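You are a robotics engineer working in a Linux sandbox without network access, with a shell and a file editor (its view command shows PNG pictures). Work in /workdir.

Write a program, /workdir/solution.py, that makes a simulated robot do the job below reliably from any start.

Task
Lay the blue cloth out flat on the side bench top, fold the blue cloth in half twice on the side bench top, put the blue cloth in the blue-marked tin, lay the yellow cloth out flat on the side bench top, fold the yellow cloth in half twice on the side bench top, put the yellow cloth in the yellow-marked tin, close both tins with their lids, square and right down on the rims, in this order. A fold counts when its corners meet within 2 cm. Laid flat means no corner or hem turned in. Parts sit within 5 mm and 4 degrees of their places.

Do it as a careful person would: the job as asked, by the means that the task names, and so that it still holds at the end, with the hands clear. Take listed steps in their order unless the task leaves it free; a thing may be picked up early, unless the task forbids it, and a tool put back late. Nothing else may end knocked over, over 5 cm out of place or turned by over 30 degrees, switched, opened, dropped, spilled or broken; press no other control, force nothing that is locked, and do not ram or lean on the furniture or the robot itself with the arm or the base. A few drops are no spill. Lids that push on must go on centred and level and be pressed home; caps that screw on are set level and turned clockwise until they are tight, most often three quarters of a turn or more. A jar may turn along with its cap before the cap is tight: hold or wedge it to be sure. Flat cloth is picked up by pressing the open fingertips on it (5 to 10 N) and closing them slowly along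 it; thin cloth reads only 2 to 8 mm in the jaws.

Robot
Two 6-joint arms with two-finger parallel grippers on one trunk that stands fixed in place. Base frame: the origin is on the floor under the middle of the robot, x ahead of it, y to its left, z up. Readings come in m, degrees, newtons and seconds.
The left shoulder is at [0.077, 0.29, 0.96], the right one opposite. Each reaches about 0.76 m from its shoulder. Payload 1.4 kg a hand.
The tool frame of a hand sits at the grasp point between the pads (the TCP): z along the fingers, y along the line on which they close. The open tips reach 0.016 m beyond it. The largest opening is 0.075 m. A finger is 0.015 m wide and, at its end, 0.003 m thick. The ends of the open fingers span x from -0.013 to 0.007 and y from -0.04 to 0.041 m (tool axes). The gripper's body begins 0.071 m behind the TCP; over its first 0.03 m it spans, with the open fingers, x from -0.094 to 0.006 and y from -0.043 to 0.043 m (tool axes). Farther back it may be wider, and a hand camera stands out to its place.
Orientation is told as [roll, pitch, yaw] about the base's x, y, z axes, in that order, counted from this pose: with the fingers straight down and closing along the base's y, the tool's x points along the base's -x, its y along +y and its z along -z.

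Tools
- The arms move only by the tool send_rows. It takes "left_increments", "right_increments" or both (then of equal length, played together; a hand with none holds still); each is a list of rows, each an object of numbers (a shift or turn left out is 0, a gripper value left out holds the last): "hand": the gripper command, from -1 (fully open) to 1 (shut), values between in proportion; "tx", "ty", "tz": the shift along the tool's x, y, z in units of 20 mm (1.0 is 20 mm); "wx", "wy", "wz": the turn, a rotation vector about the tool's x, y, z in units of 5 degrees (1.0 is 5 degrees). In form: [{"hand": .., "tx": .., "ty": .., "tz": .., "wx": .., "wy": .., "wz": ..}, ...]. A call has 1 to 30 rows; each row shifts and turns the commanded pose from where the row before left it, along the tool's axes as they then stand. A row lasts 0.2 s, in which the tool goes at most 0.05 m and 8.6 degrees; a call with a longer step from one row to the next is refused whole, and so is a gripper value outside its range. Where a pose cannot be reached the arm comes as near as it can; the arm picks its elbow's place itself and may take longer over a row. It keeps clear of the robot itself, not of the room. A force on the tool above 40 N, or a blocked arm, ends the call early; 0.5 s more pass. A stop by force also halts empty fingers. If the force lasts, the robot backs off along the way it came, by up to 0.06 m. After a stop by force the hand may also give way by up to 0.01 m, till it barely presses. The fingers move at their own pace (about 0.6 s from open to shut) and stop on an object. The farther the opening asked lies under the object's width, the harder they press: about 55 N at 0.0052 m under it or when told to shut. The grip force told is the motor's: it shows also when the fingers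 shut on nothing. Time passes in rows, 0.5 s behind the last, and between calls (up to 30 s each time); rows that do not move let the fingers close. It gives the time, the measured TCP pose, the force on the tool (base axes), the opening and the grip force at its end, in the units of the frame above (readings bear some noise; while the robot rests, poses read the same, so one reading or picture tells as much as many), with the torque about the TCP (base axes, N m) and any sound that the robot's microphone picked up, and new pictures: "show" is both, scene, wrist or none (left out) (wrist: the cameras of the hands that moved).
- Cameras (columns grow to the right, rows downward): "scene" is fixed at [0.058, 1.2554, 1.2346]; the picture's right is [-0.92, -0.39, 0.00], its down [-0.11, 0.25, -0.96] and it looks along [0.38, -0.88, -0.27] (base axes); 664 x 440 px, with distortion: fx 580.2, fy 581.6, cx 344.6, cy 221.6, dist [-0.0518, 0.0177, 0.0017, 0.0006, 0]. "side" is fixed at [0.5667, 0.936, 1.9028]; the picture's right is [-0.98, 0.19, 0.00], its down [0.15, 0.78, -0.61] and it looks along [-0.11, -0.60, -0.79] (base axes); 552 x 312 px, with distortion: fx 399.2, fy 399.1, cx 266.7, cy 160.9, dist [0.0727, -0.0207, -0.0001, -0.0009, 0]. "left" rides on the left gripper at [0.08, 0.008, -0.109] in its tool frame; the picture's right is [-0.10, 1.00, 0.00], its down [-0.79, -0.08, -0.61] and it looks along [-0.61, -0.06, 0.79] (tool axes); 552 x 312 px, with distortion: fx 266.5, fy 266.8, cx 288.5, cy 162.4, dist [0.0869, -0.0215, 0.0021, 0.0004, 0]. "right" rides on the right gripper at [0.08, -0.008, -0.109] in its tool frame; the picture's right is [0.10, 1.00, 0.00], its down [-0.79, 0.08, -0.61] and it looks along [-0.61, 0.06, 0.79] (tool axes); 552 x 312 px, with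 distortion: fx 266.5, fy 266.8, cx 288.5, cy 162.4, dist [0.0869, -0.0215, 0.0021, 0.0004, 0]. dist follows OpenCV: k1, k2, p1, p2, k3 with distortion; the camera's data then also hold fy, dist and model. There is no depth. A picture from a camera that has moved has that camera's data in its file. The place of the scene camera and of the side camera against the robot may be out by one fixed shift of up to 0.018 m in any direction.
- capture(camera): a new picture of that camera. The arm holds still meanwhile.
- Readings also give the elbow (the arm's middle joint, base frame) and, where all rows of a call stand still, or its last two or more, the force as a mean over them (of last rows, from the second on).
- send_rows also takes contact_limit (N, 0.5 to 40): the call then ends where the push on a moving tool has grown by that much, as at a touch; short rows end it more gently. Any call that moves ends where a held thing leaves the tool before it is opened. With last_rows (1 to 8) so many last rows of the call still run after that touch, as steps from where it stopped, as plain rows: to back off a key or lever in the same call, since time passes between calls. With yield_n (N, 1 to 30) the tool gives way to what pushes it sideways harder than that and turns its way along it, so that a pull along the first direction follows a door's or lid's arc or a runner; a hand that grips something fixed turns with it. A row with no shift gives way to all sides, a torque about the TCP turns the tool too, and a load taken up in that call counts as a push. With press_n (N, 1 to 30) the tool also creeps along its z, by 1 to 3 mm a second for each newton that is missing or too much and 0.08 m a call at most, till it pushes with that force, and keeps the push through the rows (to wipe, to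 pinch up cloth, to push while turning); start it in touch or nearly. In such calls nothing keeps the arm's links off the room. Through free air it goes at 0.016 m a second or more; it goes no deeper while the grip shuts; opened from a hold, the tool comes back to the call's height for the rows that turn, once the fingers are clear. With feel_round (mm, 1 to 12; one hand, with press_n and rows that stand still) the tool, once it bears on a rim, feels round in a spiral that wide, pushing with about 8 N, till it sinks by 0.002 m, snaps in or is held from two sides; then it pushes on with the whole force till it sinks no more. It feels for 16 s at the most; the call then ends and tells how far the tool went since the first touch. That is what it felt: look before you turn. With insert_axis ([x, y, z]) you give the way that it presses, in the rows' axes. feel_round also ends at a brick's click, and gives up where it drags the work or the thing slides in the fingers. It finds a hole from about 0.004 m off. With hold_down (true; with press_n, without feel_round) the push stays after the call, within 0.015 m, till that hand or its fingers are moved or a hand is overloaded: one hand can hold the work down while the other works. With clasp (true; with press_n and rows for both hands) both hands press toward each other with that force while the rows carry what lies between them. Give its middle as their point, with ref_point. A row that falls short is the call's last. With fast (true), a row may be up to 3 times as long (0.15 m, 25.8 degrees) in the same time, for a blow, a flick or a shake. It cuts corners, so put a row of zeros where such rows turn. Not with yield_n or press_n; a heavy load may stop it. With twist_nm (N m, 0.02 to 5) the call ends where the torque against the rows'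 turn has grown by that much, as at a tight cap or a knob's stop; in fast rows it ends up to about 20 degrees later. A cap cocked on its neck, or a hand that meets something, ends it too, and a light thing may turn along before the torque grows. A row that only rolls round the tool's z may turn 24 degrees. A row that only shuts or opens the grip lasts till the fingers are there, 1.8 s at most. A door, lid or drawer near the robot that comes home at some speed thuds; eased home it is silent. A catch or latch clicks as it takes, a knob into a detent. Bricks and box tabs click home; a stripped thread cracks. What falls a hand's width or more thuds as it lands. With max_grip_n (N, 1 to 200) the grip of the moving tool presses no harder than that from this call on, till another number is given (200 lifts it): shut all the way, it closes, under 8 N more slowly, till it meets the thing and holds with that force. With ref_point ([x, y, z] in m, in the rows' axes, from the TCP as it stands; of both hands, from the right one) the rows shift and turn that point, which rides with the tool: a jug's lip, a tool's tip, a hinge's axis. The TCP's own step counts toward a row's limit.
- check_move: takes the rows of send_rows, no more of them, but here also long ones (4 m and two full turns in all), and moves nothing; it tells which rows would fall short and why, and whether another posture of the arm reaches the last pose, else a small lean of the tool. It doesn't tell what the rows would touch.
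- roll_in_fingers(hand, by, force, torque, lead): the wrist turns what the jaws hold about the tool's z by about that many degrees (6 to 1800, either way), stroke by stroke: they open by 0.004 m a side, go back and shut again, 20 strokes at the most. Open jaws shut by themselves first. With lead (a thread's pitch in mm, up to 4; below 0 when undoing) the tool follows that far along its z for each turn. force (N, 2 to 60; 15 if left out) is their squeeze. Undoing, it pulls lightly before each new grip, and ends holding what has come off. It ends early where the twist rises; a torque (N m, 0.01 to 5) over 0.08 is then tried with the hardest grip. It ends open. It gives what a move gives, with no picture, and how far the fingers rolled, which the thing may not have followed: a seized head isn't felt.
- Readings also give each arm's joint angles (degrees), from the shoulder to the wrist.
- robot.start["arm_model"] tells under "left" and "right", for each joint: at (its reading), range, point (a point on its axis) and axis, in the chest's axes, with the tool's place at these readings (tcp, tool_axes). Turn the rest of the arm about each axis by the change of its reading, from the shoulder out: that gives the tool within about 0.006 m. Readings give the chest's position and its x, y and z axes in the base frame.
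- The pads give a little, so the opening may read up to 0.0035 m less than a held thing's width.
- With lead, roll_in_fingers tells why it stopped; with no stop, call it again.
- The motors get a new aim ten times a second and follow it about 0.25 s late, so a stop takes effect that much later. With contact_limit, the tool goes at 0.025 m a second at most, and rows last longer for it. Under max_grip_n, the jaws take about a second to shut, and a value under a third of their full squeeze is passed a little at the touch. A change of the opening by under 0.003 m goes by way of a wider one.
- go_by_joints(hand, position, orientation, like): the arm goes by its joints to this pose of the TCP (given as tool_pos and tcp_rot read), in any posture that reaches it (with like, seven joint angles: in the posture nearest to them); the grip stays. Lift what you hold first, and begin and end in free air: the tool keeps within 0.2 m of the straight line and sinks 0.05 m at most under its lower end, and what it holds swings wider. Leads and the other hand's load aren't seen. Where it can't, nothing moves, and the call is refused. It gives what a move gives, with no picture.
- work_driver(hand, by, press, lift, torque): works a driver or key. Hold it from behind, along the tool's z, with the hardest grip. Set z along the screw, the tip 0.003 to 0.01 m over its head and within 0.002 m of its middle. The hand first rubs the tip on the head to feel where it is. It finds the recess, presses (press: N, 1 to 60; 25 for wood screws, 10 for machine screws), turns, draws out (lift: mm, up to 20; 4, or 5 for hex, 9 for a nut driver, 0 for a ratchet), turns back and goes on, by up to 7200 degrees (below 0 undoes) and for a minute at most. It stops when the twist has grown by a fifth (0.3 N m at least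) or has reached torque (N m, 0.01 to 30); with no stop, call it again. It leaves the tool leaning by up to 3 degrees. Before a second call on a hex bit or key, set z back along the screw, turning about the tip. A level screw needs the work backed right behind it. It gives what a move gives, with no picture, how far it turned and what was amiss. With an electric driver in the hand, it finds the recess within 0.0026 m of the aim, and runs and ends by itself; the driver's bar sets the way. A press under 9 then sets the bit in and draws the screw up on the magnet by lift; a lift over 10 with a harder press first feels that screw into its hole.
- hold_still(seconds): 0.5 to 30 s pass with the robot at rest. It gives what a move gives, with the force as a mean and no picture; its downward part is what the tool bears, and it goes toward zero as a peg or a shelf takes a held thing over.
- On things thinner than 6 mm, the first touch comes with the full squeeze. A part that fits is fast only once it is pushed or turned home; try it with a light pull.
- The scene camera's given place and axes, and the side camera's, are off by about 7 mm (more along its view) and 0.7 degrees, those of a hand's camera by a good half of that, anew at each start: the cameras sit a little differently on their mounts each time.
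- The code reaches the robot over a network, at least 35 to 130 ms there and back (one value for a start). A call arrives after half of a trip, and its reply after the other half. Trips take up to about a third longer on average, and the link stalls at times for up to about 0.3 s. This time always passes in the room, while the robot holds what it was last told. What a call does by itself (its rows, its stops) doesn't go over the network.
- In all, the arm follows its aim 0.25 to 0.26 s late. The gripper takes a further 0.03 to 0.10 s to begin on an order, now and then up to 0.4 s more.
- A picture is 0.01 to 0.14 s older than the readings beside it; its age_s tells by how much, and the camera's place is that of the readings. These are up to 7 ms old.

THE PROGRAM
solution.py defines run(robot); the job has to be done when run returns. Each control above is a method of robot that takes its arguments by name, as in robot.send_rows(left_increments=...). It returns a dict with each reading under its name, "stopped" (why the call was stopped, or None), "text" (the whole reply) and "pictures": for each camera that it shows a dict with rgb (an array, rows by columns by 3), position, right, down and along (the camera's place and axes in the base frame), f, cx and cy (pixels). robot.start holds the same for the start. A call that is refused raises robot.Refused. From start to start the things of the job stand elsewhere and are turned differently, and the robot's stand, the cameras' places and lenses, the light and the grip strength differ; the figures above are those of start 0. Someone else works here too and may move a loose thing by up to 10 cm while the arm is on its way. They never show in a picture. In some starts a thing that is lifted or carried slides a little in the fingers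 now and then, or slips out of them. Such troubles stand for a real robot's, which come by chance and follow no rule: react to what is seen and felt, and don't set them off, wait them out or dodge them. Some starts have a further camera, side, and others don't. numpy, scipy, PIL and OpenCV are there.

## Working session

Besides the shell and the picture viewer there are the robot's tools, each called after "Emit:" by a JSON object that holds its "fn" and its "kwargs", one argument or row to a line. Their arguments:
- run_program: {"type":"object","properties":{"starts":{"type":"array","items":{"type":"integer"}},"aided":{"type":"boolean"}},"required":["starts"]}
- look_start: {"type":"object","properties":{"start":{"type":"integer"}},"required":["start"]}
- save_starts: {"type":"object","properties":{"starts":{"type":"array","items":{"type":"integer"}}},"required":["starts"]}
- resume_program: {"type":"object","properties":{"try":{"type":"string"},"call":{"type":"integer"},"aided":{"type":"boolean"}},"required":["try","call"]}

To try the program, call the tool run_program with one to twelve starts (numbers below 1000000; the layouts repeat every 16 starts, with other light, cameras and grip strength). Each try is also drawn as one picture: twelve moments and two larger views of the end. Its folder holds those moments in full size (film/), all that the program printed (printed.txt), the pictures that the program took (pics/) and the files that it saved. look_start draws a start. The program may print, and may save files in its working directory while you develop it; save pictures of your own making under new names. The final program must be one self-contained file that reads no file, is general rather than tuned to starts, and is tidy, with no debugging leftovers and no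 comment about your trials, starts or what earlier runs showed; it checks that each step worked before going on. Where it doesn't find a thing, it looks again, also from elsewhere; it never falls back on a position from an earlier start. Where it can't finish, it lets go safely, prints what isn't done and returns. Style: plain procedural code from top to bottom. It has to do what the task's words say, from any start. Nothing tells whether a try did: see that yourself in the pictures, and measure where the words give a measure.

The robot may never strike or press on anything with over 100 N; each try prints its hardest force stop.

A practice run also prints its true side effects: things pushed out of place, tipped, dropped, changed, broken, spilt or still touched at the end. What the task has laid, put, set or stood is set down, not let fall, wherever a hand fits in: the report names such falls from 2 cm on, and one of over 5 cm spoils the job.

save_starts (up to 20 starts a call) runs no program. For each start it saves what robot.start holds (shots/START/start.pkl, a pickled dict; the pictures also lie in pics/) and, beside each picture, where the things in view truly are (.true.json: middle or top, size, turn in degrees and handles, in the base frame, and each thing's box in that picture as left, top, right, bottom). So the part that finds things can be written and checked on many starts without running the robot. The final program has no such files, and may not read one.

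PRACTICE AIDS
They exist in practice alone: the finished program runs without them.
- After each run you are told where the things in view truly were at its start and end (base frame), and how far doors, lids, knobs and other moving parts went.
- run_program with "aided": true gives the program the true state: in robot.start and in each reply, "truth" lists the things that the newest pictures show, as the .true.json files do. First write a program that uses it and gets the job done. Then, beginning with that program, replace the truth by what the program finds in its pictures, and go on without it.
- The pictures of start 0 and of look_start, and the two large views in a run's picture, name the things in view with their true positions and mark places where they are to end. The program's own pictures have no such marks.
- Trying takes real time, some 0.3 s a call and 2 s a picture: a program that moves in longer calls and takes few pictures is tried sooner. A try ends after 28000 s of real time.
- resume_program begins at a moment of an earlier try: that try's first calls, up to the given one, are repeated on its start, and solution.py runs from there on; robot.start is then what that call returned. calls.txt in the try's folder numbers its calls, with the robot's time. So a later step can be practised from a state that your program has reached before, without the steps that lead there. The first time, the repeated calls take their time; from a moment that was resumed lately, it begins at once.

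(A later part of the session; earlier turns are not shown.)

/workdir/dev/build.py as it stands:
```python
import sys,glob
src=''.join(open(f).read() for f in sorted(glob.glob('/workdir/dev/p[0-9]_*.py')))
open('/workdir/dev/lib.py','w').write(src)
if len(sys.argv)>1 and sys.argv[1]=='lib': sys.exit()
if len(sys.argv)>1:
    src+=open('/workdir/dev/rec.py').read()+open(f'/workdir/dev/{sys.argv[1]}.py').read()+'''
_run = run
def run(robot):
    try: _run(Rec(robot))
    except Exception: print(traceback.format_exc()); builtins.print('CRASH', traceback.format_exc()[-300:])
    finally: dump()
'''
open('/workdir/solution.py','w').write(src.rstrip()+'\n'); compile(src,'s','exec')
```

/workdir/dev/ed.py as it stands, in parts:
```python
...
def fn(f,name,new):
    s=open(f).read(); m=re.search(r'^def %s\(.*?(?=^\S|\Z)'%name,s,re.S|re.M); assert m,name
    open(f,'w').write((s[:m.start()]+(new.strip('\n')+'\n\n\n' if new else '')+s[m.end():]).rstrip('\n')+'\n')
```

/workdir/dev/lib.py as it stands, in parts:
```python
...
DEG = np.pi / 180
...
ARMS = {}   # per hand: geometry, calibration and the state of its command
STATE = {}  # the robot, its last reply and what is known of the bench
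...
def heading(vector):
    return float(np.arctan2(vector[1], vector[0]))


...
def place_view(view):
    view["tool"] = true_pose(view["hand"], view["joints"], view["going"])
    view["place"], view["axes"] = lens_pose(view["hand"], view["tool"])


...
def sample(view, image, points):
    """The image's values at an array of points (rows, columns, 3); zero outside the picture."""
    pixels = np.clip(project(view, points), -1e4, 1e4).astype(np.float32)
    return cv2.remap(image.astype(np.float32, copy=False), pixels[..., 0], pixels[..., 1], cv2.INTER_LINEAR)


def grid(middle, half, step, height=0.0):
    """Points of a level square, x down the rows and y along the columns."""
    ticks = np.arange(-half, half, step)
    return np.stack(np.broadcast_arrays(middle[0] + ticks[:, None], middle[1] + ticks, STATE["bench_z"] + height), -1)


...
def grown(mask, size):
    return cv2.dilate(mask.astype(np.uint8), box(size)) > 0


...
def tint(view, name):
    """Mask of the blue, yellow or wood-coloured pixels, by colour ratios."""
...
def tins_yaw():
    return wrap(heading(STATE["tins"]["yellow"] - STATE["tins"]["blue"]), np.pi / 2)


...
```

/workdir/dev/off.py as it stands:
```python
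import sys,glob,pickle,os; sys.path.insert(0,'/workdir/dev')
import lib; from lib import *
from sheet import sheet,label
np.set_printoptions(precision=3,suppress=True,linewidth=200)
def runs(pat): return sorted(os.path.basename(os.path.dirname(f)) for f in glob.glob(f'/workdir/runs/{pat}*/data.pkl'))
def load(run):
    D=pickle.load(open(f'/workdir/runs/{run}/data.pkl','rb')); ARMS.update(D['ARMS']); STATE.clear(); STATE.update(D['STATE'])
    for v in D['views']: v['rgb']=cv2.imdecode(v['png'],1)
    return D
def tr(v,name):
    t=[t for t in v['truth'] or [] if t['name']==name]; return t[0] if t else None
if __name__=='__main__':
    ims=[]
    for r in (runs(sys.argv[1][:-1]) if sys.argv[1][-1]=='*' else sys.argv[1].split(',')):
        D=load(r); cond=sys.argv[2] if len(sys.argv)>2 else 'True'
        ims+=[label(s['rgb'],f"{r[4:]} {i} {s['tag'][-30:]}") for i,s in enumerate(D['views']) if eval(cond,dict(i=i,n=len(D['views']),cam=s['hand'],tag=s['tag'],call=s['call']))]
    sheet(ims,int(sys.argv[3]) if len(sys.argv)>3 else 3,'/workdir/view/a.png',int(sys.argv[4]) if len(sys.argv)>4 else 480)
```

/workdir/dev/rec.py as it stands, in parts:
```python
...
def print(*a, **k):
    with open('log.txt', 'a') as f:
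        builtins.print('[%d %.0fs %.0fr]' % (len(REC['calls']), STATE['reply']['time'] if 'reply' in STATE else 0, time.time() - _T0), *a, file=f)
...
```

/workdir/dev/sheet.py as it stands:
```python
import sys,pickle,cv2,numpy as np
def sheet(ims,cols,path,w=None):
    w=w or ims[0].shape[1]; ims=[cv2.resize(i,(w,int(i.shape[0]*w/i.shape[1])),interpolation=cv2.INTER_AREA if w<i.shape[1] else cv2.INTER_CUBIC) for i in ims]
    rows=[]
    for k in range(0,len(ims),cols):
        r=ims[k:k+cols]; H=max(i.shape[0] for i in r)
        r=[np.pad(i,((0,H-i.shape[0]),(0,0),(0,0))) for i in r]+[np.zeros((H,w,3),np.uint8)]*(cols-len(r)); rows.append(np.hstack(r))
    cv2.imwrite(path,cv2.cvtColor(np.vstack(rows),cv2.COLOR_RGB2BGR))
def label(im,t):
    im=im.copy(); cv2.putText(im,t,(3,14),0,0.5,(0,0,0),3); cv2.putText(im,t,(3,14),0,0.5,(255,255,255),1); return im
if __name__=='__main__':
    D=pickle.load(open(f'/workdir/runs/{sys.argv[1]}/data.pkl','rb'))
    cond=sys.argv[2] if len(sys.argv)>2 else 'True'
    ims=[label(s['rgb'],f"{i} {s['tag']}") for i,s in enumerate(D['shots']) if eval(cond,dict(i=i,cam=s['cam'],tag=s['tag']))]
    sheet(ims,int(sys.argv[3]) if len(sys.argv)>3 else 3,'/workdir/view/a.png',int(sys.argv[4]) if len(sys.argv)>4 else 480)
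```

```bash
cd /workdir/dev; cat p7_lids.py; cat ed.py M F L; ls; nproc; free -g
```

```text
# ---------------------------------------------------------------- seeing tins and lids

LID, LID_TOP, SKIRT = 0.177, 0.01, 0.008
KNOB = 0.026  # height of the knob's head over the lid's lower edge
RIM, TIN_PITCH = 0.17, 0.182


def edge_map(views, points):
    """How much paler each point is than its surroundings, as a mean over the views."""
    total, count = 0, 0
    for view in views:
        clear = shrunk(sample(view, ~grown(ARMS[view["hand"]]["fingers"], 7), points) > 0.99, 3).astype(np.float32)
        pale = sample(view, np.log(view["rgb"][..., 2] + 10.0), points) * clear
        total += np.clip(pale - cv2.GaussianBlur(pale, (0, 0), 4) / (cv2.GaussianBlur(clear, (0, 0), 4) + 1e-3), -0.25, 0.25) * clear
        count += clear
    return total / np.maximum(count, 1)


def square_sides(yaw, side, offsets, outs):
    """Points (out, side, point, xy) along the sides of a row of squares, moved outward by each of outs."""
    ticks = np.arange(-0.42, 0.421, 0.02)[:, None] * side
    return np.array([[np.vstack([toward(way) * (side / 2 + out) + toward(way + np.pi / 2) * ticks + toward(yaw) * offset
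                                 for offset in offsets]) for way in yaw + np.arange(4) * np.pi / 2] for out in outs])


def fit_squares(views, middle, yaws, reach, height, side, offsets=(0.0,)):
    """Middle, yaw and the four sides' contrasts of a row of pale squares at this height, within reach of a place."""
    extent, found = 0.75 * side + max(offsets), []
    points = grid(middle, extent + reach, 0.002, height)
    edges, half = edge_map(views, points), int(extent / 0.002)
    for yaw in yaws:
        pattern = np.zeros((2 * half + 1, 2 * half + 1), np.float32)
        for band, sign in zip(square_sides(yaw, side, offsets, (-0.002, 0.002)), (1, -1)):
            np.add.at(pattern, tuple(np.round(band.reshape(-1, 2) / 0.002).astype(int).T + half), sign)
        _, contrast, _, (column, row) = cv2.minMaxLoc(cv2.matchTemplate(edges, pattern, cv2.TM_CCORR))
        found.append((contrast, yaw, points[row + half, column + half, :2]))
    _, rough, middle = max(found, key=lambda fit: fit[0])
    points, outs, found = grid(middle, extent + 0.01, MAP_STEP, height), np.arange(-0.0065, 0.0066, 0.0005), []
    edges = edge_map(views, points)
    for yaw in rough + np.arange(-2, 2.1, 0.25) * DEG:
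        cells = (middle + square_sides(yaw, side, offsets, outs) - points[0, 0, :2]) / MAP_STEP
        profile = ndimage.map_coordinates(edges, np.moveaxis(cells, -1, 0), order=1).mean(2)
        steps = profile[:-6] - profile[6:]
        out, weight = outs[steps.argmax(0) + 3], np.clip(steps.max(0) - 0.05, 1e-6, 0.1)
        shift = ((out * weight)[:2] - (out * weight)[2:]) / (weight[:2] + weight[2:])
        found.append((middle + turn(yaw * UP)[:2, :2] @ shift, yaw, steps.max(0)))
    return max(found, key=lambda fit: fit[2].sum())


def find_knobs(view):
    """Pixels of the heads of the black knobs that stand on something grey."""
    bright, clear = view["rgb"].max(2), ~grown(ARMS[view["hand"]]["fingers"], 7)
    dark = bright < 0.45 * cv2.morphologyEx(bright, cv2.MORPH_CLOSE, box(61))
    grey = ~dark & ~tint(view, "blue") & (view["rgb"][..., 2] > 0.66 * bright)
    pixels = []
    for blob in blobs(closed(dark, 3) & clear, 80):
        depth = cv2.distanceTransform(np.pad(blob, 1).astype(np.uint8), cv2.DIST_L2, 5)[1:-1, 1:-1]
        pixel = np.argwhere(depth > 0.8 * depth.max()).mean(0)[::-1]
        head = above(on_level(view, pixel, KNOB)[0], KNOB)
        size = depth.max() / view["f"] * ((head - view["place"]) @ view["axes"][:, 2])
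        ring = np.array([[above(spot, LID_TOP) for spot in around(head, radius)] for radius in (0.04, 0.05, 0.06)])
        if 0.008 < size < 0.02 and sample(view, grey & clear, ring).mean() > max(0.8 * sample(view, clear & ~blob, ring).mean(), 0.35):
            pixels.append(pixel)
    return pixels


def find_lids(views):
    """Middle, yaw and height over the bench of each lid whose knob shows in two of the views."""
    lids, bases = [], np.arange(-0.012, 0.07, 0.002)
    tracks = [np.vstack([on_level(view, pixel, base + KNOB) for base in bases]) for view in views for pixel in find_knobs(view)]
    for track in tracks:
        same = np.array([other for other in tracks if np.linalg.norm(other - track, axis=1).min() < 0.01])
        level = same.var(0).sum(1).argmin()
        knob, base = same[:, level].mean(0), bases[level] * (bases[level] > 0.011)
        if len(same) > 1 and STATE["near"] < knob[0] < STATE["far"] and all(distance(knob, lid[0]) > 0.06 for lid in lids):
            spot, yaw, contrasts = fit_squares(views, knob, np.arange(-45, 45, 2) * DEG, 0.012, base + LID_TOP, LID)
            print("lid", np.round(knob * 1e3), np.round((spot - knob) * 1e3, 1), "%.0f" % (bases[level] * 1e3), len(same), contrasts)
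            if np.sort(contrasts)[1] > (0.04 if base else 0.1):
                lids.append((knob if base else spot, yaw, base))
    return lids


def seek_lid(colour):
    """Look for the tin's lid where it was last, then all round the tins; the far tin gets the far lid."""
    middle, views = np.mean(list(STATE["tins"].values()), axis=0), []
    guess = STATE["lids"].get(colour, middle + [0.14 if colour == "yellow" else -0.1, -0.21])
    for spot in [guess, guess] + [middle + shift for shift in ([0.1, -0.25], [-0.1, -0.25], [0, 0], [0, 0.22])]:
        views += views_of("right", np.vstack([around(spot, 0.13), around(spot, 0.04)]), 3)
        lids = [lid for lid in find_lids(views[-6:]) if all(distance(lid[0], STATE["tins"][other]) > 0.04 for other in STATE["closed"])
                and (distance(lid[0], guess) < 0.13 or spot is not guess)]
        if lids:
            return min(lids, key=lambda lid: distance(lid[0], guess))
    return None


def locate_tins():
    """Find the tins' rims anew, since the pair may have been moved; tell whether they were found."""
    for radius in (0.11, 0.2):
        a, b = (STATE["tins"][colour] for colour in COLOURS)
        views = views_of("right", np.vstack([around(a, radius), around(b, radius)]), 3)
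        if views:
            middle, yaw, contrasts = fit_squares(views, (a + b) / 2, heading(b - a) + np.arange(-40, 41, 2) * DEG, 0.14,
                                                 TIN_HEIGHT, RIM, (-TIN_PITCH / 2, TIN_PITCH / 2))
            print("tins moved", np.round((middle - (a + b) / 2) * 1e3, 1), "%.1f" % (wrap(yaw - heading(b - a)) / DEG), contrasts)
            if np.sort(contrasts)[1] > 0.1:
                STATE["tins"] = {colour: middle + toward(yaw) * way * TIN_PITCH / 2 for colour, way in zip(COLOURS, (-1, 1))}
                return True
    return False


def tins_yaw():
    return wrap(heading(STATE["tins"]["yellow"] - STATE["tins"]["blue"]), np.pi / 2)


# ---------------------------------------------------------------- closing the tins

def composed(frame, pose):
    """A pose given within a frame, in the frame's own parent."""
    return frame[0] + frame[1] @ pose[0], frame[1] @ pose[1]


def inverse(pose):
    return -pose[1].T @ pose[0], pose[1].T


def lid_route(colour):
    """Poses of a lid that hooks its outer corner over the tin, is drawn against it and comes down level."""
    tin, yaw = STATE["tins"][colour], tins_yaw()
    outward = unit(unit(tin - STATE["tins"][COLOURS[colour == "blue"]]) - toward(yaw + np.pi / 2))
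    return [(above(tin + outward * out, TIN_HEIGHT + up), turn(tilt * DEG * np.cross(UP, np.r_[outward, 0])) @ turn(yaw * UP))
            for out, up, tilt in ((0.014, 0.035, 0), (0.014, 0.016, 4), (0.014, 0.002, 4), (-0.014, 0.001, 4), (-0.014, -0.004, 2),
                                  (-0.01, -0.006, 0), (0, -0.006, 0), (-0.002, -SKIRT, 0))]


def knob_grip(lid, goals):
    """The most upright pose of the right hand on the lid's knob, in the lid's frame, with which it reaches the goals too."""
    out = heading(lid[0] + goals[-1][0] - 2 * ARMS["right"]["base"]) - heading(lid[1][:, 0]) / 2
    options = []
    for lean in np.arange(0, 49, 2) * DEG:
        rotation = attitude(out, lean)
        grip = (KNOB + 0.005) * UP + rotation[:, 0] * 0.001, rotation
        options.append((min(leeway("right", composed(pose, grip)) for pose in [lid, (lid[0] + 0.07 * UP, lid[1])] + goals), grip))
        if options[-1][0] > 4 * DEG:
            break
    return max(options, key=lambda option: option[0])[1]


def holds_knob():
    return 0.008 < STATE["reply"]["right_finger_gap"] < 0.035


def take_lid(spot, yaw, base, goals):
    """Grip the lid by its knob and lift it above the tins; return the grip, or None."""
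    lid = above(spot, base), turn(yaw * UP)
    grip = knob_grip(lid, goals)
    pose = composed(lid, grip)
    back = pose[0] - 0.035 * pose[1][:, 2] + 0.025 * UP
    if not (travel({"right": within_reach("right", (back + 0.03 * UP, pose[1]))}, gaps={"right": OPEN})
            and move({"right": (back, pose[1])}, rest=2)):
        return None
    view = look("right")
    print("knob", [np.round((on_level(view, pixel, base + KNOB)[0] - spot) * 1e3, 1) for pixel in find_knobs(view)], "lean %.0f" % (np.arccos(-grip[1][2, 2] * 0.99999) / DEG), "leeway %.1f" % (leeway("right", pose) / DEG))
    if all(distance(on_level(view, pixel, base + KNOB)[0], spot) > 0.012 for pixel in find_knobs(view)):
        print("the lid isn't where it was seen")
        return None
    move({"right": pose}, stride=0.015, gaps={"right": 0.05}, rest=2)
    settle({"right": pose}, 0.0015)
    if not (play({"right": [aimed("right")] * 5}, gaps={"right": [0.042, 0.034, 0.028, 0.022, 0]}, rest=2) and holds_knob()):
        return None
    grip = composed(inverse(lid), measured("right"))
    lifted = move({"right": composed((above(spot, TIN_HEIGHT + 0.035), lid[1]), grip)}, stride=0.015)
    return grip if lifted and holds_knob() else None


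def put_lid(grip, route):
    """Carry the held lid along the route and press it down at its end; tell whether it stayed in the fingers."""
    poses = [composed(lid, grip) for lid in route]
    if not (move({"right": poses[0]}, stride=0.02) and move({"right": poses[1]}, stride=0.006, rest=2) and holds_knob()):
        return False
    settle({"right": poses[1]}, 0.002)
    path = [pose for a, b in zip(poses[1:], poses[2:]) for pose in straight(a, b, 5) + [b]]
    return play({"right": path + path[-1:] * 3}, push=[0] * len(path) + [3, 6], rest=2, free=False) and holds_knob()


def leave_lid():
    """Open the fingers and draw the hand back from the knob."""
    position, rotation = measured("right")
    play({"right": [(position, rotation)]}, gaps={"right": [0, 0, 0.026, 0.034, 0.05]}, rest=5)
    move({"right": within_reach("right", (position - 0.03 * rotation[:, 2] + 0.03 * UP, rotation))}, stride=0.015)


def press_lid_home(colour):
    """Press on the lid's four corners; tell whether they are level and right down."""
    heights, top = [], TIN_HEIGHT - SKIRT + LID_TOP
    spots = [STATE["tins"][colour] + 0.088 * toward(tins_yaw() + angle * DEG) for angle in (-135, -45, 45, 135)]
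    farthest = max(spots, key=lambda spot: distance(spot, ARMS["right"]["base"]))
    rotation = within_reach("right", tip_pose(farthest, top, attitude(heading(np.mean(spots, axis=0) - ARMS["right"]["base"][:2]))))[1]
    for spot in spots:
        over, down = (within_reach("right", tip_pose(spot, top + up, rotation)) for up in (0.022, 0))
        move({"right": over}, stride=0.025, gaps={"right": 0.01}, rest=1)
        play({"right": straight(over, down, 5)}, push=[0, 0, 0, 0, 0, 3, 6], rest=4, free=False)
        flex = 0.018 * distance(spot, ARMS["right"]["base"]) ** 2  # of the pressing arm, which its motors don't see
        heights.append(tip_of(measured("right"))[2] + flex - STATE["bench_z"] - top)
        move({"right": over}, stride=0.012)
    print("lid corners", np.round(np.array(heights) * 1e3, 1))
    return np.ptp(heights) < 0.0037 and -0.006 < np.mean(heights) < 0.0068


def close_tin(colour):
    """Put the tin's lid on; a lid that doesn't come to sit right is laid on the bench and taken up anew."""
    for _ in range(16):
        lid = locate_tins() and seek_lid(colour)
        if not lid:
            return False
        spot, yaw, base = lid
        spare = np.mean(list(STATE["tins"].values()), axis=0) + [-0.06, 0.21]
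        to_bench = [(above(spare, up), np.eye(3)) for up in (TIN_HEIGHT + 0.035, 0.03, 0.015, 0)]
        route = to_bench if base else lid_route(colour)
        grip = take_lid(spot, yaw, base, route)
        put = grip is not None and put_lid(grip, route)
        if grip is not None and not put and holds_knob():
            rise(["right"], TIN_HEIGHT + 0.035 + KNOB)
            route, put = to_bench, put_lid(grip, to_bench)
        STATE["lids"][colour] = measured("right")[0][:2]
        if ARMS["right"]["gap"] == 0:
            leave_lid()
        if put and route is not to_bench and press_lid_home(colour):
            STATE["closed"].append(colour)
            return True
    return False
import re
def sub(f,a,b):
    s=open(f).read(); assert s.count(a)==1,(f,a,s.count(a)); open(f,'w').write(s.replace(a,b))
def fn(f,name,new):
    s=open(f).read(); m=re.search(r'^def %s\(.*?(?=^\S|\Z)'%name,s,re.S|re.M); assert m,name
    open(f,'w').write((s[:m.start()]+(new.strip('\n')+'\n\n\n' if new else '')+s[m.end():]).rstrip('\n')+'\n')
#!/bin/bash
# M run starts... : compact chain log
R=$1; shift
for s in "$@"; do /workdir/dev/L ${R}_start$s "state|flat\?|plan|isn't|stroked|stance|swept|fold|extent|left behind|pinched|hang|\] in |stowed|\] tin|short: [^s]|short: stopped.*(force|robot)|Error|not done|NOTE" 170 | sed 's/state open/S/; s/the cloth isn.t where it was seen/ISNT/; s/plan: way/P/; s/array//g; s/{.kind.: 0}//' | awk '/ S 0\.[1-7]/{print $1,$2,$3; next}{print}' | tr '\n' '~' | sed 's/~\[[0-9]*\] \(P\|ISNT\)/ \1/g' | tr '~' '\n'; done
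#!/bin/bash
cd /workdir/dev; date +%T; for r in "$@"; do grep -vE "follow|cpu|start pairs|MARK|half|over|off all|wanted" ../runs/$r*/log.txt | sed 's/^\[\([0-9]*\) [0-9]*s [0-9]*r\]/\1/; s/np.int64//g; s/move cut short: stopped in row/STOP/; s/: the held thing left.*//; s/ yaw .* off [0-9]*//' | cut -c1-140; done
#!/bin/bash
# L runprefix [grep -E pattern] [width]
P="$1*"; [ -d /workdir/runs/$1 ] && P=$1; for d in /workdir/runs/$P; do echo "== $(basename $d)"; grep -v "MARK\|>>" $d/log.txt | grep -E "${2:-.}" | sed 's/ [0-9]*s [0-9]*r\]/]/g; s/np.float64//g; s/\. / /g; s/  */ /g; s/; the commanded pose.*//' | cut -c1-${3:-160}; done
F
L
M
__pycache__
ba.py
big.py
build.py
calls.py
corner.py
corners.pkl
crop.py
ed.py
feas.py
film.py
fit.py
kin.py
lib.py
mock.py
off.py
ortho.py
over.py
p1_arm.py
p2_vision.py
p3_cloth.py
p4_hold.py
p5_flat.py
p6_fold.py
p7_lids.py
plot.py
probe.pkl
queue.txt
rec.py
shapes.py
sheet.py
stat1.py
stat2.py
summ.py
t_a.py
t_b.py
t_body.py
t_c.py
t_cal.py
t_f2.py
t_flat.py
t_l.py
tucks.py
vis.py
x_body.py
x_cal.py
x_dyn.py
x_f1.py
x_f2.py
x_flat.py
x_fold.py
x_lid.py
x_lv.py
x_one.py
x_pinch.py
x_sc.py
x_scoop.py
x_sw.py
x_t2.py
x_tin.py
x_two.py
zoom.py
2
               total        used        free      shared  buff/cache   available
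Mem:               3           0           2           0           0           3
Swap:              0           0           0
```

```bash
cd /workdir/dev; cat stat2.py; ./M 067 14 16 21 | cut -c1-130
```

```text
from off import *
import re,collections
rows=[]
for pat in sys.argv[1:]:
  for r in runs(pat):
    D=pickle.load(open(f'/workdir/runs/{r}/data.pkl','rb')); C=D['calls']
    for l in open(f'/workdir/runs/{r}/log.txt'):
        m=re.match(r'\[(\d+) .*  pinch (\w+) .*yaw (\S+) lean (\S+) .* off (\S+) gap (\S+) tilt (\S+) outer \S+,(\S+) inner.* F \S+,(\S+)',l)
        if not m: continue
        k=int(m[1])-1; h=m[2]; stops=0
        while not ('approach' in C[k]['by'] and C[k]['name']=='send_rows'): stops+=bool(C[k]['out'].get('stopped')); k-=1
        rows.append((pat,r[9:],h,round(C[k]['out'][h+'_finger_gap']*1e3),float(m[4]),float(m[5]),float(m[6]),float(m[7]),float(m[8]),float(m[9]),stops,int(m[1])))
def tab(name,f):
    T=collections.defaultdict(list)
    for x in rows: T[f(x)].append(x[6]<.5)
    print(name,' '.join(f'{k}:{sum(v)}/{len(v)}' for k,v in sorted(T.items())))
tab('run',lambda x:x[0]); tab('start',lambda x:x[0][1:]+'.'+x[1]+x[2][0]); tab('gap',lambda x:x[3]//3*3); tab('off',lambda x:min(x[5]//10*10,60) if x[5]==x[5] else -1); tab('tilt',lambda x:round(x[7])); tab('F',lambda x:x[9]//3*3); tab('stops',lambda x:x[10]); tab('hand',lambda x:x[2])
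== 067_start14
[83] S 0.32 P 1 cost 11.4 ISNT True True
[107] S 0.33 P -1 cost 14.5 ISNT True True
[140] S 0.33 P -1 cost 8.8 ISNT True True
[174] S 0.35 P -1 cost 11.2 ISNT True True
[204] S 0.36
[230] S 0.35 P 1 cost 11.0
[281] S 0.75 P -1 cost 2.3
[325] S 0.92 top 10 sides [234 218 211 232.] diag [333 298.] z [1 1 1 1.]
[326] flat? area 0.97 [22 9 7 9 26 9.] [162 133 100 115.] [15 8 9 9.] P 1 cost 3.2
[371] S 0.91 top 15 sides [236 219 222 233.] diag [327 316.] z [1 1 1 1.]
[372] flat? area 0.98 [17 5 20 10 22 15.] [174 130 115 93.] [19 10 8 13.] P 1 cost 3.4 ISNT True True
[404] S 0.93 top 21 sides [201 230 233 203.] diag [329 280.] z [1 1 1 1.]
[405] flat? area 0.99 [10 51 12 -2 38 14.] [117 104 173 94.] [11 13 18 4.] P -1 cost 2.7
[447] S 0.9 top 19 sides [217 198 221 227.] diag [330 278.] z [3 1 1 1.]
[448] flat? area 0.97 [18 20 25 2 37 10.] [170 107 173 130.] [21 15 11 6.] P -1 cost 5.2
[490] S 0.96 top 13 sides [223 226 225 222.] diag [333 299.] z [1 1 2 1.]
[491] flat? area 1.02 [-3 20 14 7 20 9.] [178 122 167 121.] [ 6 11 14 2.] P -1 cost 4.0
[533] S 0.97 top 12 sides [236 226 228 226.] diag [339 308.] z [1 1 1 1.]
[534] flat? area 1.02 [-3 6 13 13 18 3.] [174 123 142 92.] [ 5 5 10 0.] P 1 cost 3.1 ISNT True True
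[565] S 0.95 top 17 sides [202 225 226 218.] diag [340 271.] z [1 1 1 1.]
[566] flat? area 1.00 [-2 31 15 10 39 2.] [173 108 138 93.] [ 7 9 21 0.] P -1 cost 4.3
== 067_start16
[80] S 0.3
[126] S 0.39 P 1 cost 6.8 ISNT True True
[156] S 0.35 P 1 cost 11.3
[205] S 0.49 P -1 cost 4.9
[247] S 0.75 P -1 cost 4.4
[289] S 0.74 P -1 cost 4.8
[330] S 0.88 top 17 sides [230 223 220 225.] diag [336 298.] z [4 1 1 3.]
[331] flat? area 0.96 [20 10 19 3 5 32.] [118 115 105 168.] [12 14 4 11.] P 1 cost 3.2 ISNT True True
[361] S 0.86 top 21 sides [203 209 223 234.] diag [321 293.] z [1 1 1 3.]
[362] flat? area 0.93 [16 36 8 16 19 36.] [114 116 123 164.] [12 22 17 16.] P -1 cost 5.0
[404] S 0.92 top 14 sides [236 219 229 218.] diag [331 307.] z [5 1 1 3.]
[405] flat? area 1.01 [12 2 19 6 6 22.] [103 106 112 166.] [ 9 10 4 9.] P 1 cost 3.1 ISNT True True
[437] S 0.89 top 20 sides [205 211 227 224.] diag [311 302.] z [1 1 1 3.]
[438] flat? area 0.96 [13 37 14 14 27 29.] [ 98 116 143 171.] [13 21 20 14.] P -1 cost 6.0
[479] S 0.9 top 19 sides [234 218 225 192.] diag [326 288.] z [3 1 1 3.]
[480] flat? area 0.97 [12 5 46 8 11 40.] [117 142 118 158.] [11 23 6 10.] P 1 cost 4.5 ISNT True True
[510] S 0.83 top 26 sides [201 182 228 199.] diag [284 289.] z [1 1 1 3.]
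[511] flat? area 0.90 [ 8 24 37 56 42 46.] [115 129 174 156.] [23 31 33 27.] P -1 cost 6.6
== 067_start21
[80] S 0.3
[109] S 0.39 P -1 cost 10.2
[154] S 0.44 P 1 cost 4.0
[168] move cut short: out of reach
[185] S 0.41 P 1 cost 8.9 ISNT True True
[217] S 0.37 P -1 cost 10.7
[266] S 0.46 P 1 cost 7.0
[310] S 0.64 P -1 cost 9.0
[354] S 0.87 top 20 sides [225 228 219 209.] diag [324 298.] z [11 7 8 1.]
[355] flat? area 0.94 [17 13 2 17 27 8.] [121 117 173 103.] [10 5 15 13.] P -1 cost 3.5
[396] S 0.89 top 17 sides [224 209 233 216.] diag [326 298.] z [10 9 1 1.]
[397] flat? area 0.96 [ 5 -2 29 20 27 9.] [142 127 178 63.] [16 3 9 7.] P -1 cost 3.8
[437] S 0.92 top 15 sides [225 216 226 223.] diag [329 299.] z [10 9 2 1.]
[438] flat? area 1.00 [10 -5 20 13 23 5.] [103 105 175 104.] [15 0 4 7.] P -1 cost 3.0
[478] S 0.89 top 15 sides [226 215 221 216.] diag [323 298.] z [10 9 1 1.]
[479] flat? area 0.97 [13 -1 21 18 26 10.] [113 108 163 114.] [17 4 9 11.] P -1 cost 4.3
[506] move cut short: stopped in row 9 (left hand): the force on the tool passed its limit at 40 N (the readings are from after th
```

```bash
cd /workdir/dev; cat mock.py off.py; cat x_f2.py; grep -h "bench" ../runs/067*/log.txt | cut -c1-90 | grep -v calib; ls ../runs | tail -14
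```

```text
# dry run of motion code with an ideal robot; shapes come from recorded marks
import sys,os,pickle; os.makedirs('/tmp/m_start0',exist_ok=True); os.chdir('/tmp/m_start0'); open('log.txt','w')
exec(open('/workdir/solution.py').read())
class R:
    Refused=KeyError; start=dict(pictures={})
    def send_rows(s,**k):
        r=dict(STATE['reply'],stopped=None,text=''); n=0
        for h in HANDS:
            if h+'_increments' not in k: continue
            n=len(k[h+'_increments']); assert all(np.isfinite(list(x.values())).all() for x in k[h+'_increments'])
            p,m=chain(h,ARMS[h]['joints'])[1]; r[h+'_tool_pos']=p; r[h+'_tcp_rot']=Rotation.from_matrix(m@FINGERS_DOWN).as_euler('xyz',degrees=True); r[h+'_finger_gap']=max(ARMS[h]['gap'],.002)
            if leeway(h,aimed(h))<-DEG: print('LEEWAY',h,leeway(h,aimed(h))/DEG,[f.name for f in traceback.extract_stack()[-5:-1]])
        if clearance({})<.02: print('CLEAR',clearance({}))
        r['time']+=n*.2+.6; return r
    def hold_still(s,**k): return STATE['reply']
def approach(hand,colour,grip): return travel({hand:closing_pose(grip,0,.06)},gaps={hand:distance(*grip['bite'])}) and move({hand:closing_pose(grip,0,.02)})
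truth=lambda *a,**k:None; look=lambda *a:None
def at(m): restore(R(),m); STATE['colour']=STATE.get('colour','blue'); return STATE['shape']
exec(sys.stdin.read())
builtins.print(open('log.txt').read())
import sys,glob,pickle,os; sys.path.insert(0,'/workdir/dev')
import lib; from lib import *
from sheet import sheet,label
np.set_printoptions(precision=3,suppress=True,linewidth=200)
def runs(pat): return sorted(os.path.basename(os.path.dirname(f)) for f in glob.glob(f'/workdir/runs/{pat}*/data.pkl'))
def load(run):
    D=pickle.load(open(f'/workdir/runs/{run}/data.pkl','rb')); ARMS.update(D['ARMS']); STATE.clear(); STATE.update(D['STATE'])
    for v in D['views']: v['rgb']=cv2.imdecode(v['png'],1)
    return D
def tr(v,name):
    t=[t for t in v['truth'] or [] if t['name']==name]; return t[0] if t else None
if __name__=='__main__':
    ims=[]
    for r in (runs(sys.argv[1][:-1]) if sys.argv[1][-1]=='*' else sys.argv[1].split(',')):
        D=load(r); cond=sys.argv[2] if len(sys.argv)>2 else 'True'
        ims+=[label(s['rgb'],f"{r[4:]} {i} {s['tag'][-30:]}") for i,s in enumerate(D['views']) if eval(cond,dict(i=i,n=len(D['views']),cam=s['hand'],tag=s['tag'],call=s['call']))]
    sheet(ims,int(sys.argv[3]) if len(sys.argv)>3 else 3,'/workdir/view/a.png',int(sys.argv[4]) if len(sys.argv)>4 else 480)

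def OVER(): return False
V=dict(part=.22,g2=.038,over=.004,tilt=(-2.7,-2.7),lead=(.2,.2),g4=.044,stow=1,iron=1,slow=2,p4=.4,n4=9)
def run(robot):
    V.update(variant()); restore(robot,V['at']); shape=STATE['shape']; colour=STATE['colour']; rep('start')
    if not second_fold(colour,shape): return
    shape=survey_cloth(colour); STATE['shape']=shape; fold_fault(shape,2); mark('two')
    if V['stow'] and stow(colour,shape): views_of('right',around(STATE['tins'][colour],0.08),2,True)
[70 142s 321r] bench 0.0015445945208391598 0.88554459452084 {'blue': array([0.363, 0.225])
[67 145s 320r] bench 0.25282512016289765 0.7808251201628982 {'blue': array([0.422, 0.173])
[70 141s 322r] bench 0.19570234655077162 0.7117023465507721 {'blue': array([0.356, 0.34 ])
[67 140s 297r] bench 0.21317890078083318 0.7291789007808336 {'blue': array([0.35 , 0.288])
[67 144s 307r] bench 0.26691025470437657 0.782910254704377 {'blue': array([0.38 , 0.285]),
[67 145s 300r] bench 0.21461588503167456 0.7266158850316751 {'blue': array([0.294, 0.208])
[67 142s 305r] bench 0.2622236975047379 0.7822236975047383 {'blue': array([0.405, 0.268]),
[67 144s 302r] bench 0.18618316978461297 0.7021831697846135 {'blue': array([0.347, 0.282])
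[67 143s 303r] bench 0.21521957298535416 0.7312195729853546 {'blue': array([0.297, 0.216])
[70 146s 324r] bench 0.16463897465846328 0.6766389746584638 {'blue': array([0.246, 0.267])
[67 138s 282r] bench 0.20332345890498055 0.7233234589049811 {'blue': array([0.289, 0.333])
[67 147s 309r] bench 0.2678321013025049 0.7838321013025054 {'blue': array([0.417, 0.162]),
067_start4
067_start7
067_start9
068_start13
069_start13
070_start13
071_start13
072_start13
073_start13
074_start13
075_start13
076_start13
077_start13
078_start13
```

```bash
cd /workdir/dev; cat > t_e.py <<'E'
from off import *
ims=[]
for r in ['067_start12','067_start4','067_start13','067_start16','067_start21','067_start26']:
    D=load(r); V=[v for v in D['views'] if 'calibrate' in v['tag'] or 'search_bench' in v['tag']][:33]
    for v in V: place_view(v)
    P=grid(np.mean(list(STATE["tins"].values()), axis=0) + [0, 0.1], 0.45, 0.003)
    tot=0;n=0
    for v in V:
        w=sample(v,~grown(ARMS[v['hand']]['fingers'],5),P); tot=tot+sample(v,v['rgb'],P)*w[...,None]; n=n+w
    ims.append(label((tot/np.maximum(n,.1)[...,None]).astype(np.uint8),r))
sheet(ims,3,'/workdir/view/a.png',300)
E
python3 t_e.py
```

```text
(no output)
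```

View /workdir/view/a.png

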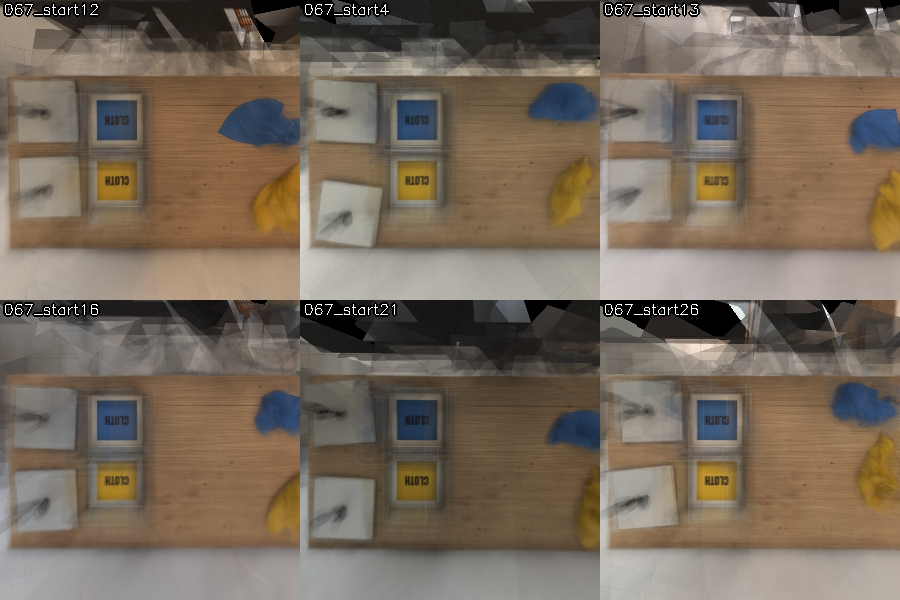

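```bash
cd /workdir/dev; cp p3_cloth.py ../old/p3_i.py; cp p4_hold.py ../old/p4_i.py; cp p5_flat.py ../old/p5_i.py; cp p6_fold.py ../old/p6_i.py; python3 - <<'E'
from ed import *
fn('p3_cloth.py','find_bench','''
def find_bench(views):
    """Note the x of the bench's near and far edge, where the wood's warm colour begins and ends."""
    points = grid(np.mean(list(STATE["tins"].values()), axis=0) + [0, 0.18], 0.42, 0.002)[:, 180:240]
    steps, seen = 0, 0
    for view in views:
        clear = sample(view, ~grown(ARMS[view["hand"]]["fingers"] | tint(view, "blue") | tint(view, "yellow"), 9), points) > 0.99
        warmth = sample(view, np.log((view["rgb"][..., 0] + 10.0) / (view["rgb"][..., 2] + 10.0)), points)
        steps += ((warmth[4:] - warmth[:-4]) * clear[4:] * clear[:-4]).sum(1)
        seen += (clear[4:] * clear[:-4]).sum(1)
    steps, x, half = ndimage.gaussian_filter1d(steps / (seen + 60), 1), points[2:-2, 0, 0], len(points) // 2
    STATE["near"], STATE["far"] = x[steps[:half].argmax()], x[half + steps[half:].argmin()]
''')
E
python3 build.py lib; cat > t_e.py <<'E'
from off import *
for r in runs('067')+runs('066'):
    D=load(r); V=[v for v in D['views'] if 'calibrate' in v['tag']]
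    for v in V: place_view(v)
    find_bench(V); R,t=STATE['fix']; T=[tr(v,'blue-marked tin') for v in V if tr(v,'blue-marked tin')][0]
    e=R@(np.array(T['top'][:2])+[-.124,.18])+t
    print(r,'%.3f'%STATE['near'],round((STATE['near']-e[0])*1e3),round((STATE['far']-STATE['near'])*1e3),'%.1f'%(heading(R[:,0])/DEG),'%.1f'%(tins_yaw()/DEG),end=' | ')
E
python3 t_e.py
```

```text
067_start12 0.216 -8 518 0.2 0.2 | 067_start13 0.259 -11 520 -0.8 -0.8 | 067_start14 0.194 -9 520 0.1 0.1 | 067_start15 0.213 -8 518 1.1 1.1 | 067_start16 0.269 -9 516 0.2 0.2 | 067_start18 0.213 -8 516 0.2 0.2 | 067_start19 0.264 -9 520 1.2 1.2 | 067_start21 0.186 -9 520 -0.6 -0.6 | 067_start26 0.213 -9 518 -0.1 -0.1 | 067_start4 0.163 -8 518 0.4 0.4 | 067_start7 0.205 -9 518 1.1 1.1 | 067_start9 0.268 -9 518 0.6 0.6 | 066_start12 0.216 -8 520 0.3 0.3 | 066_start13 0.258 -11 520 -0.5 -0.5 | 066_start14 0.195 -7 516 -0.1 -0.1 | 066_start15 0.213 -8 520 0.9 0.9 | 066_start16 0.268 -9 518 0.5 0.5 | 066_start18 0.213 -9 518 -0.1 -0.1 | 066_start19 0.264 -11 522 1.4 1.4 | 066_start21 0.185 -10 520 -0.8 -0.8 | 066_start26 0.212 -9 518 -0.1 -0.1 | 066_start4 0.165 -5 516 0.7 0.7 | 066_start7 0.206 -9 518 1.3 1.3 | 066_start9 0.269 -9 516 0.5 0.5 | 
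```

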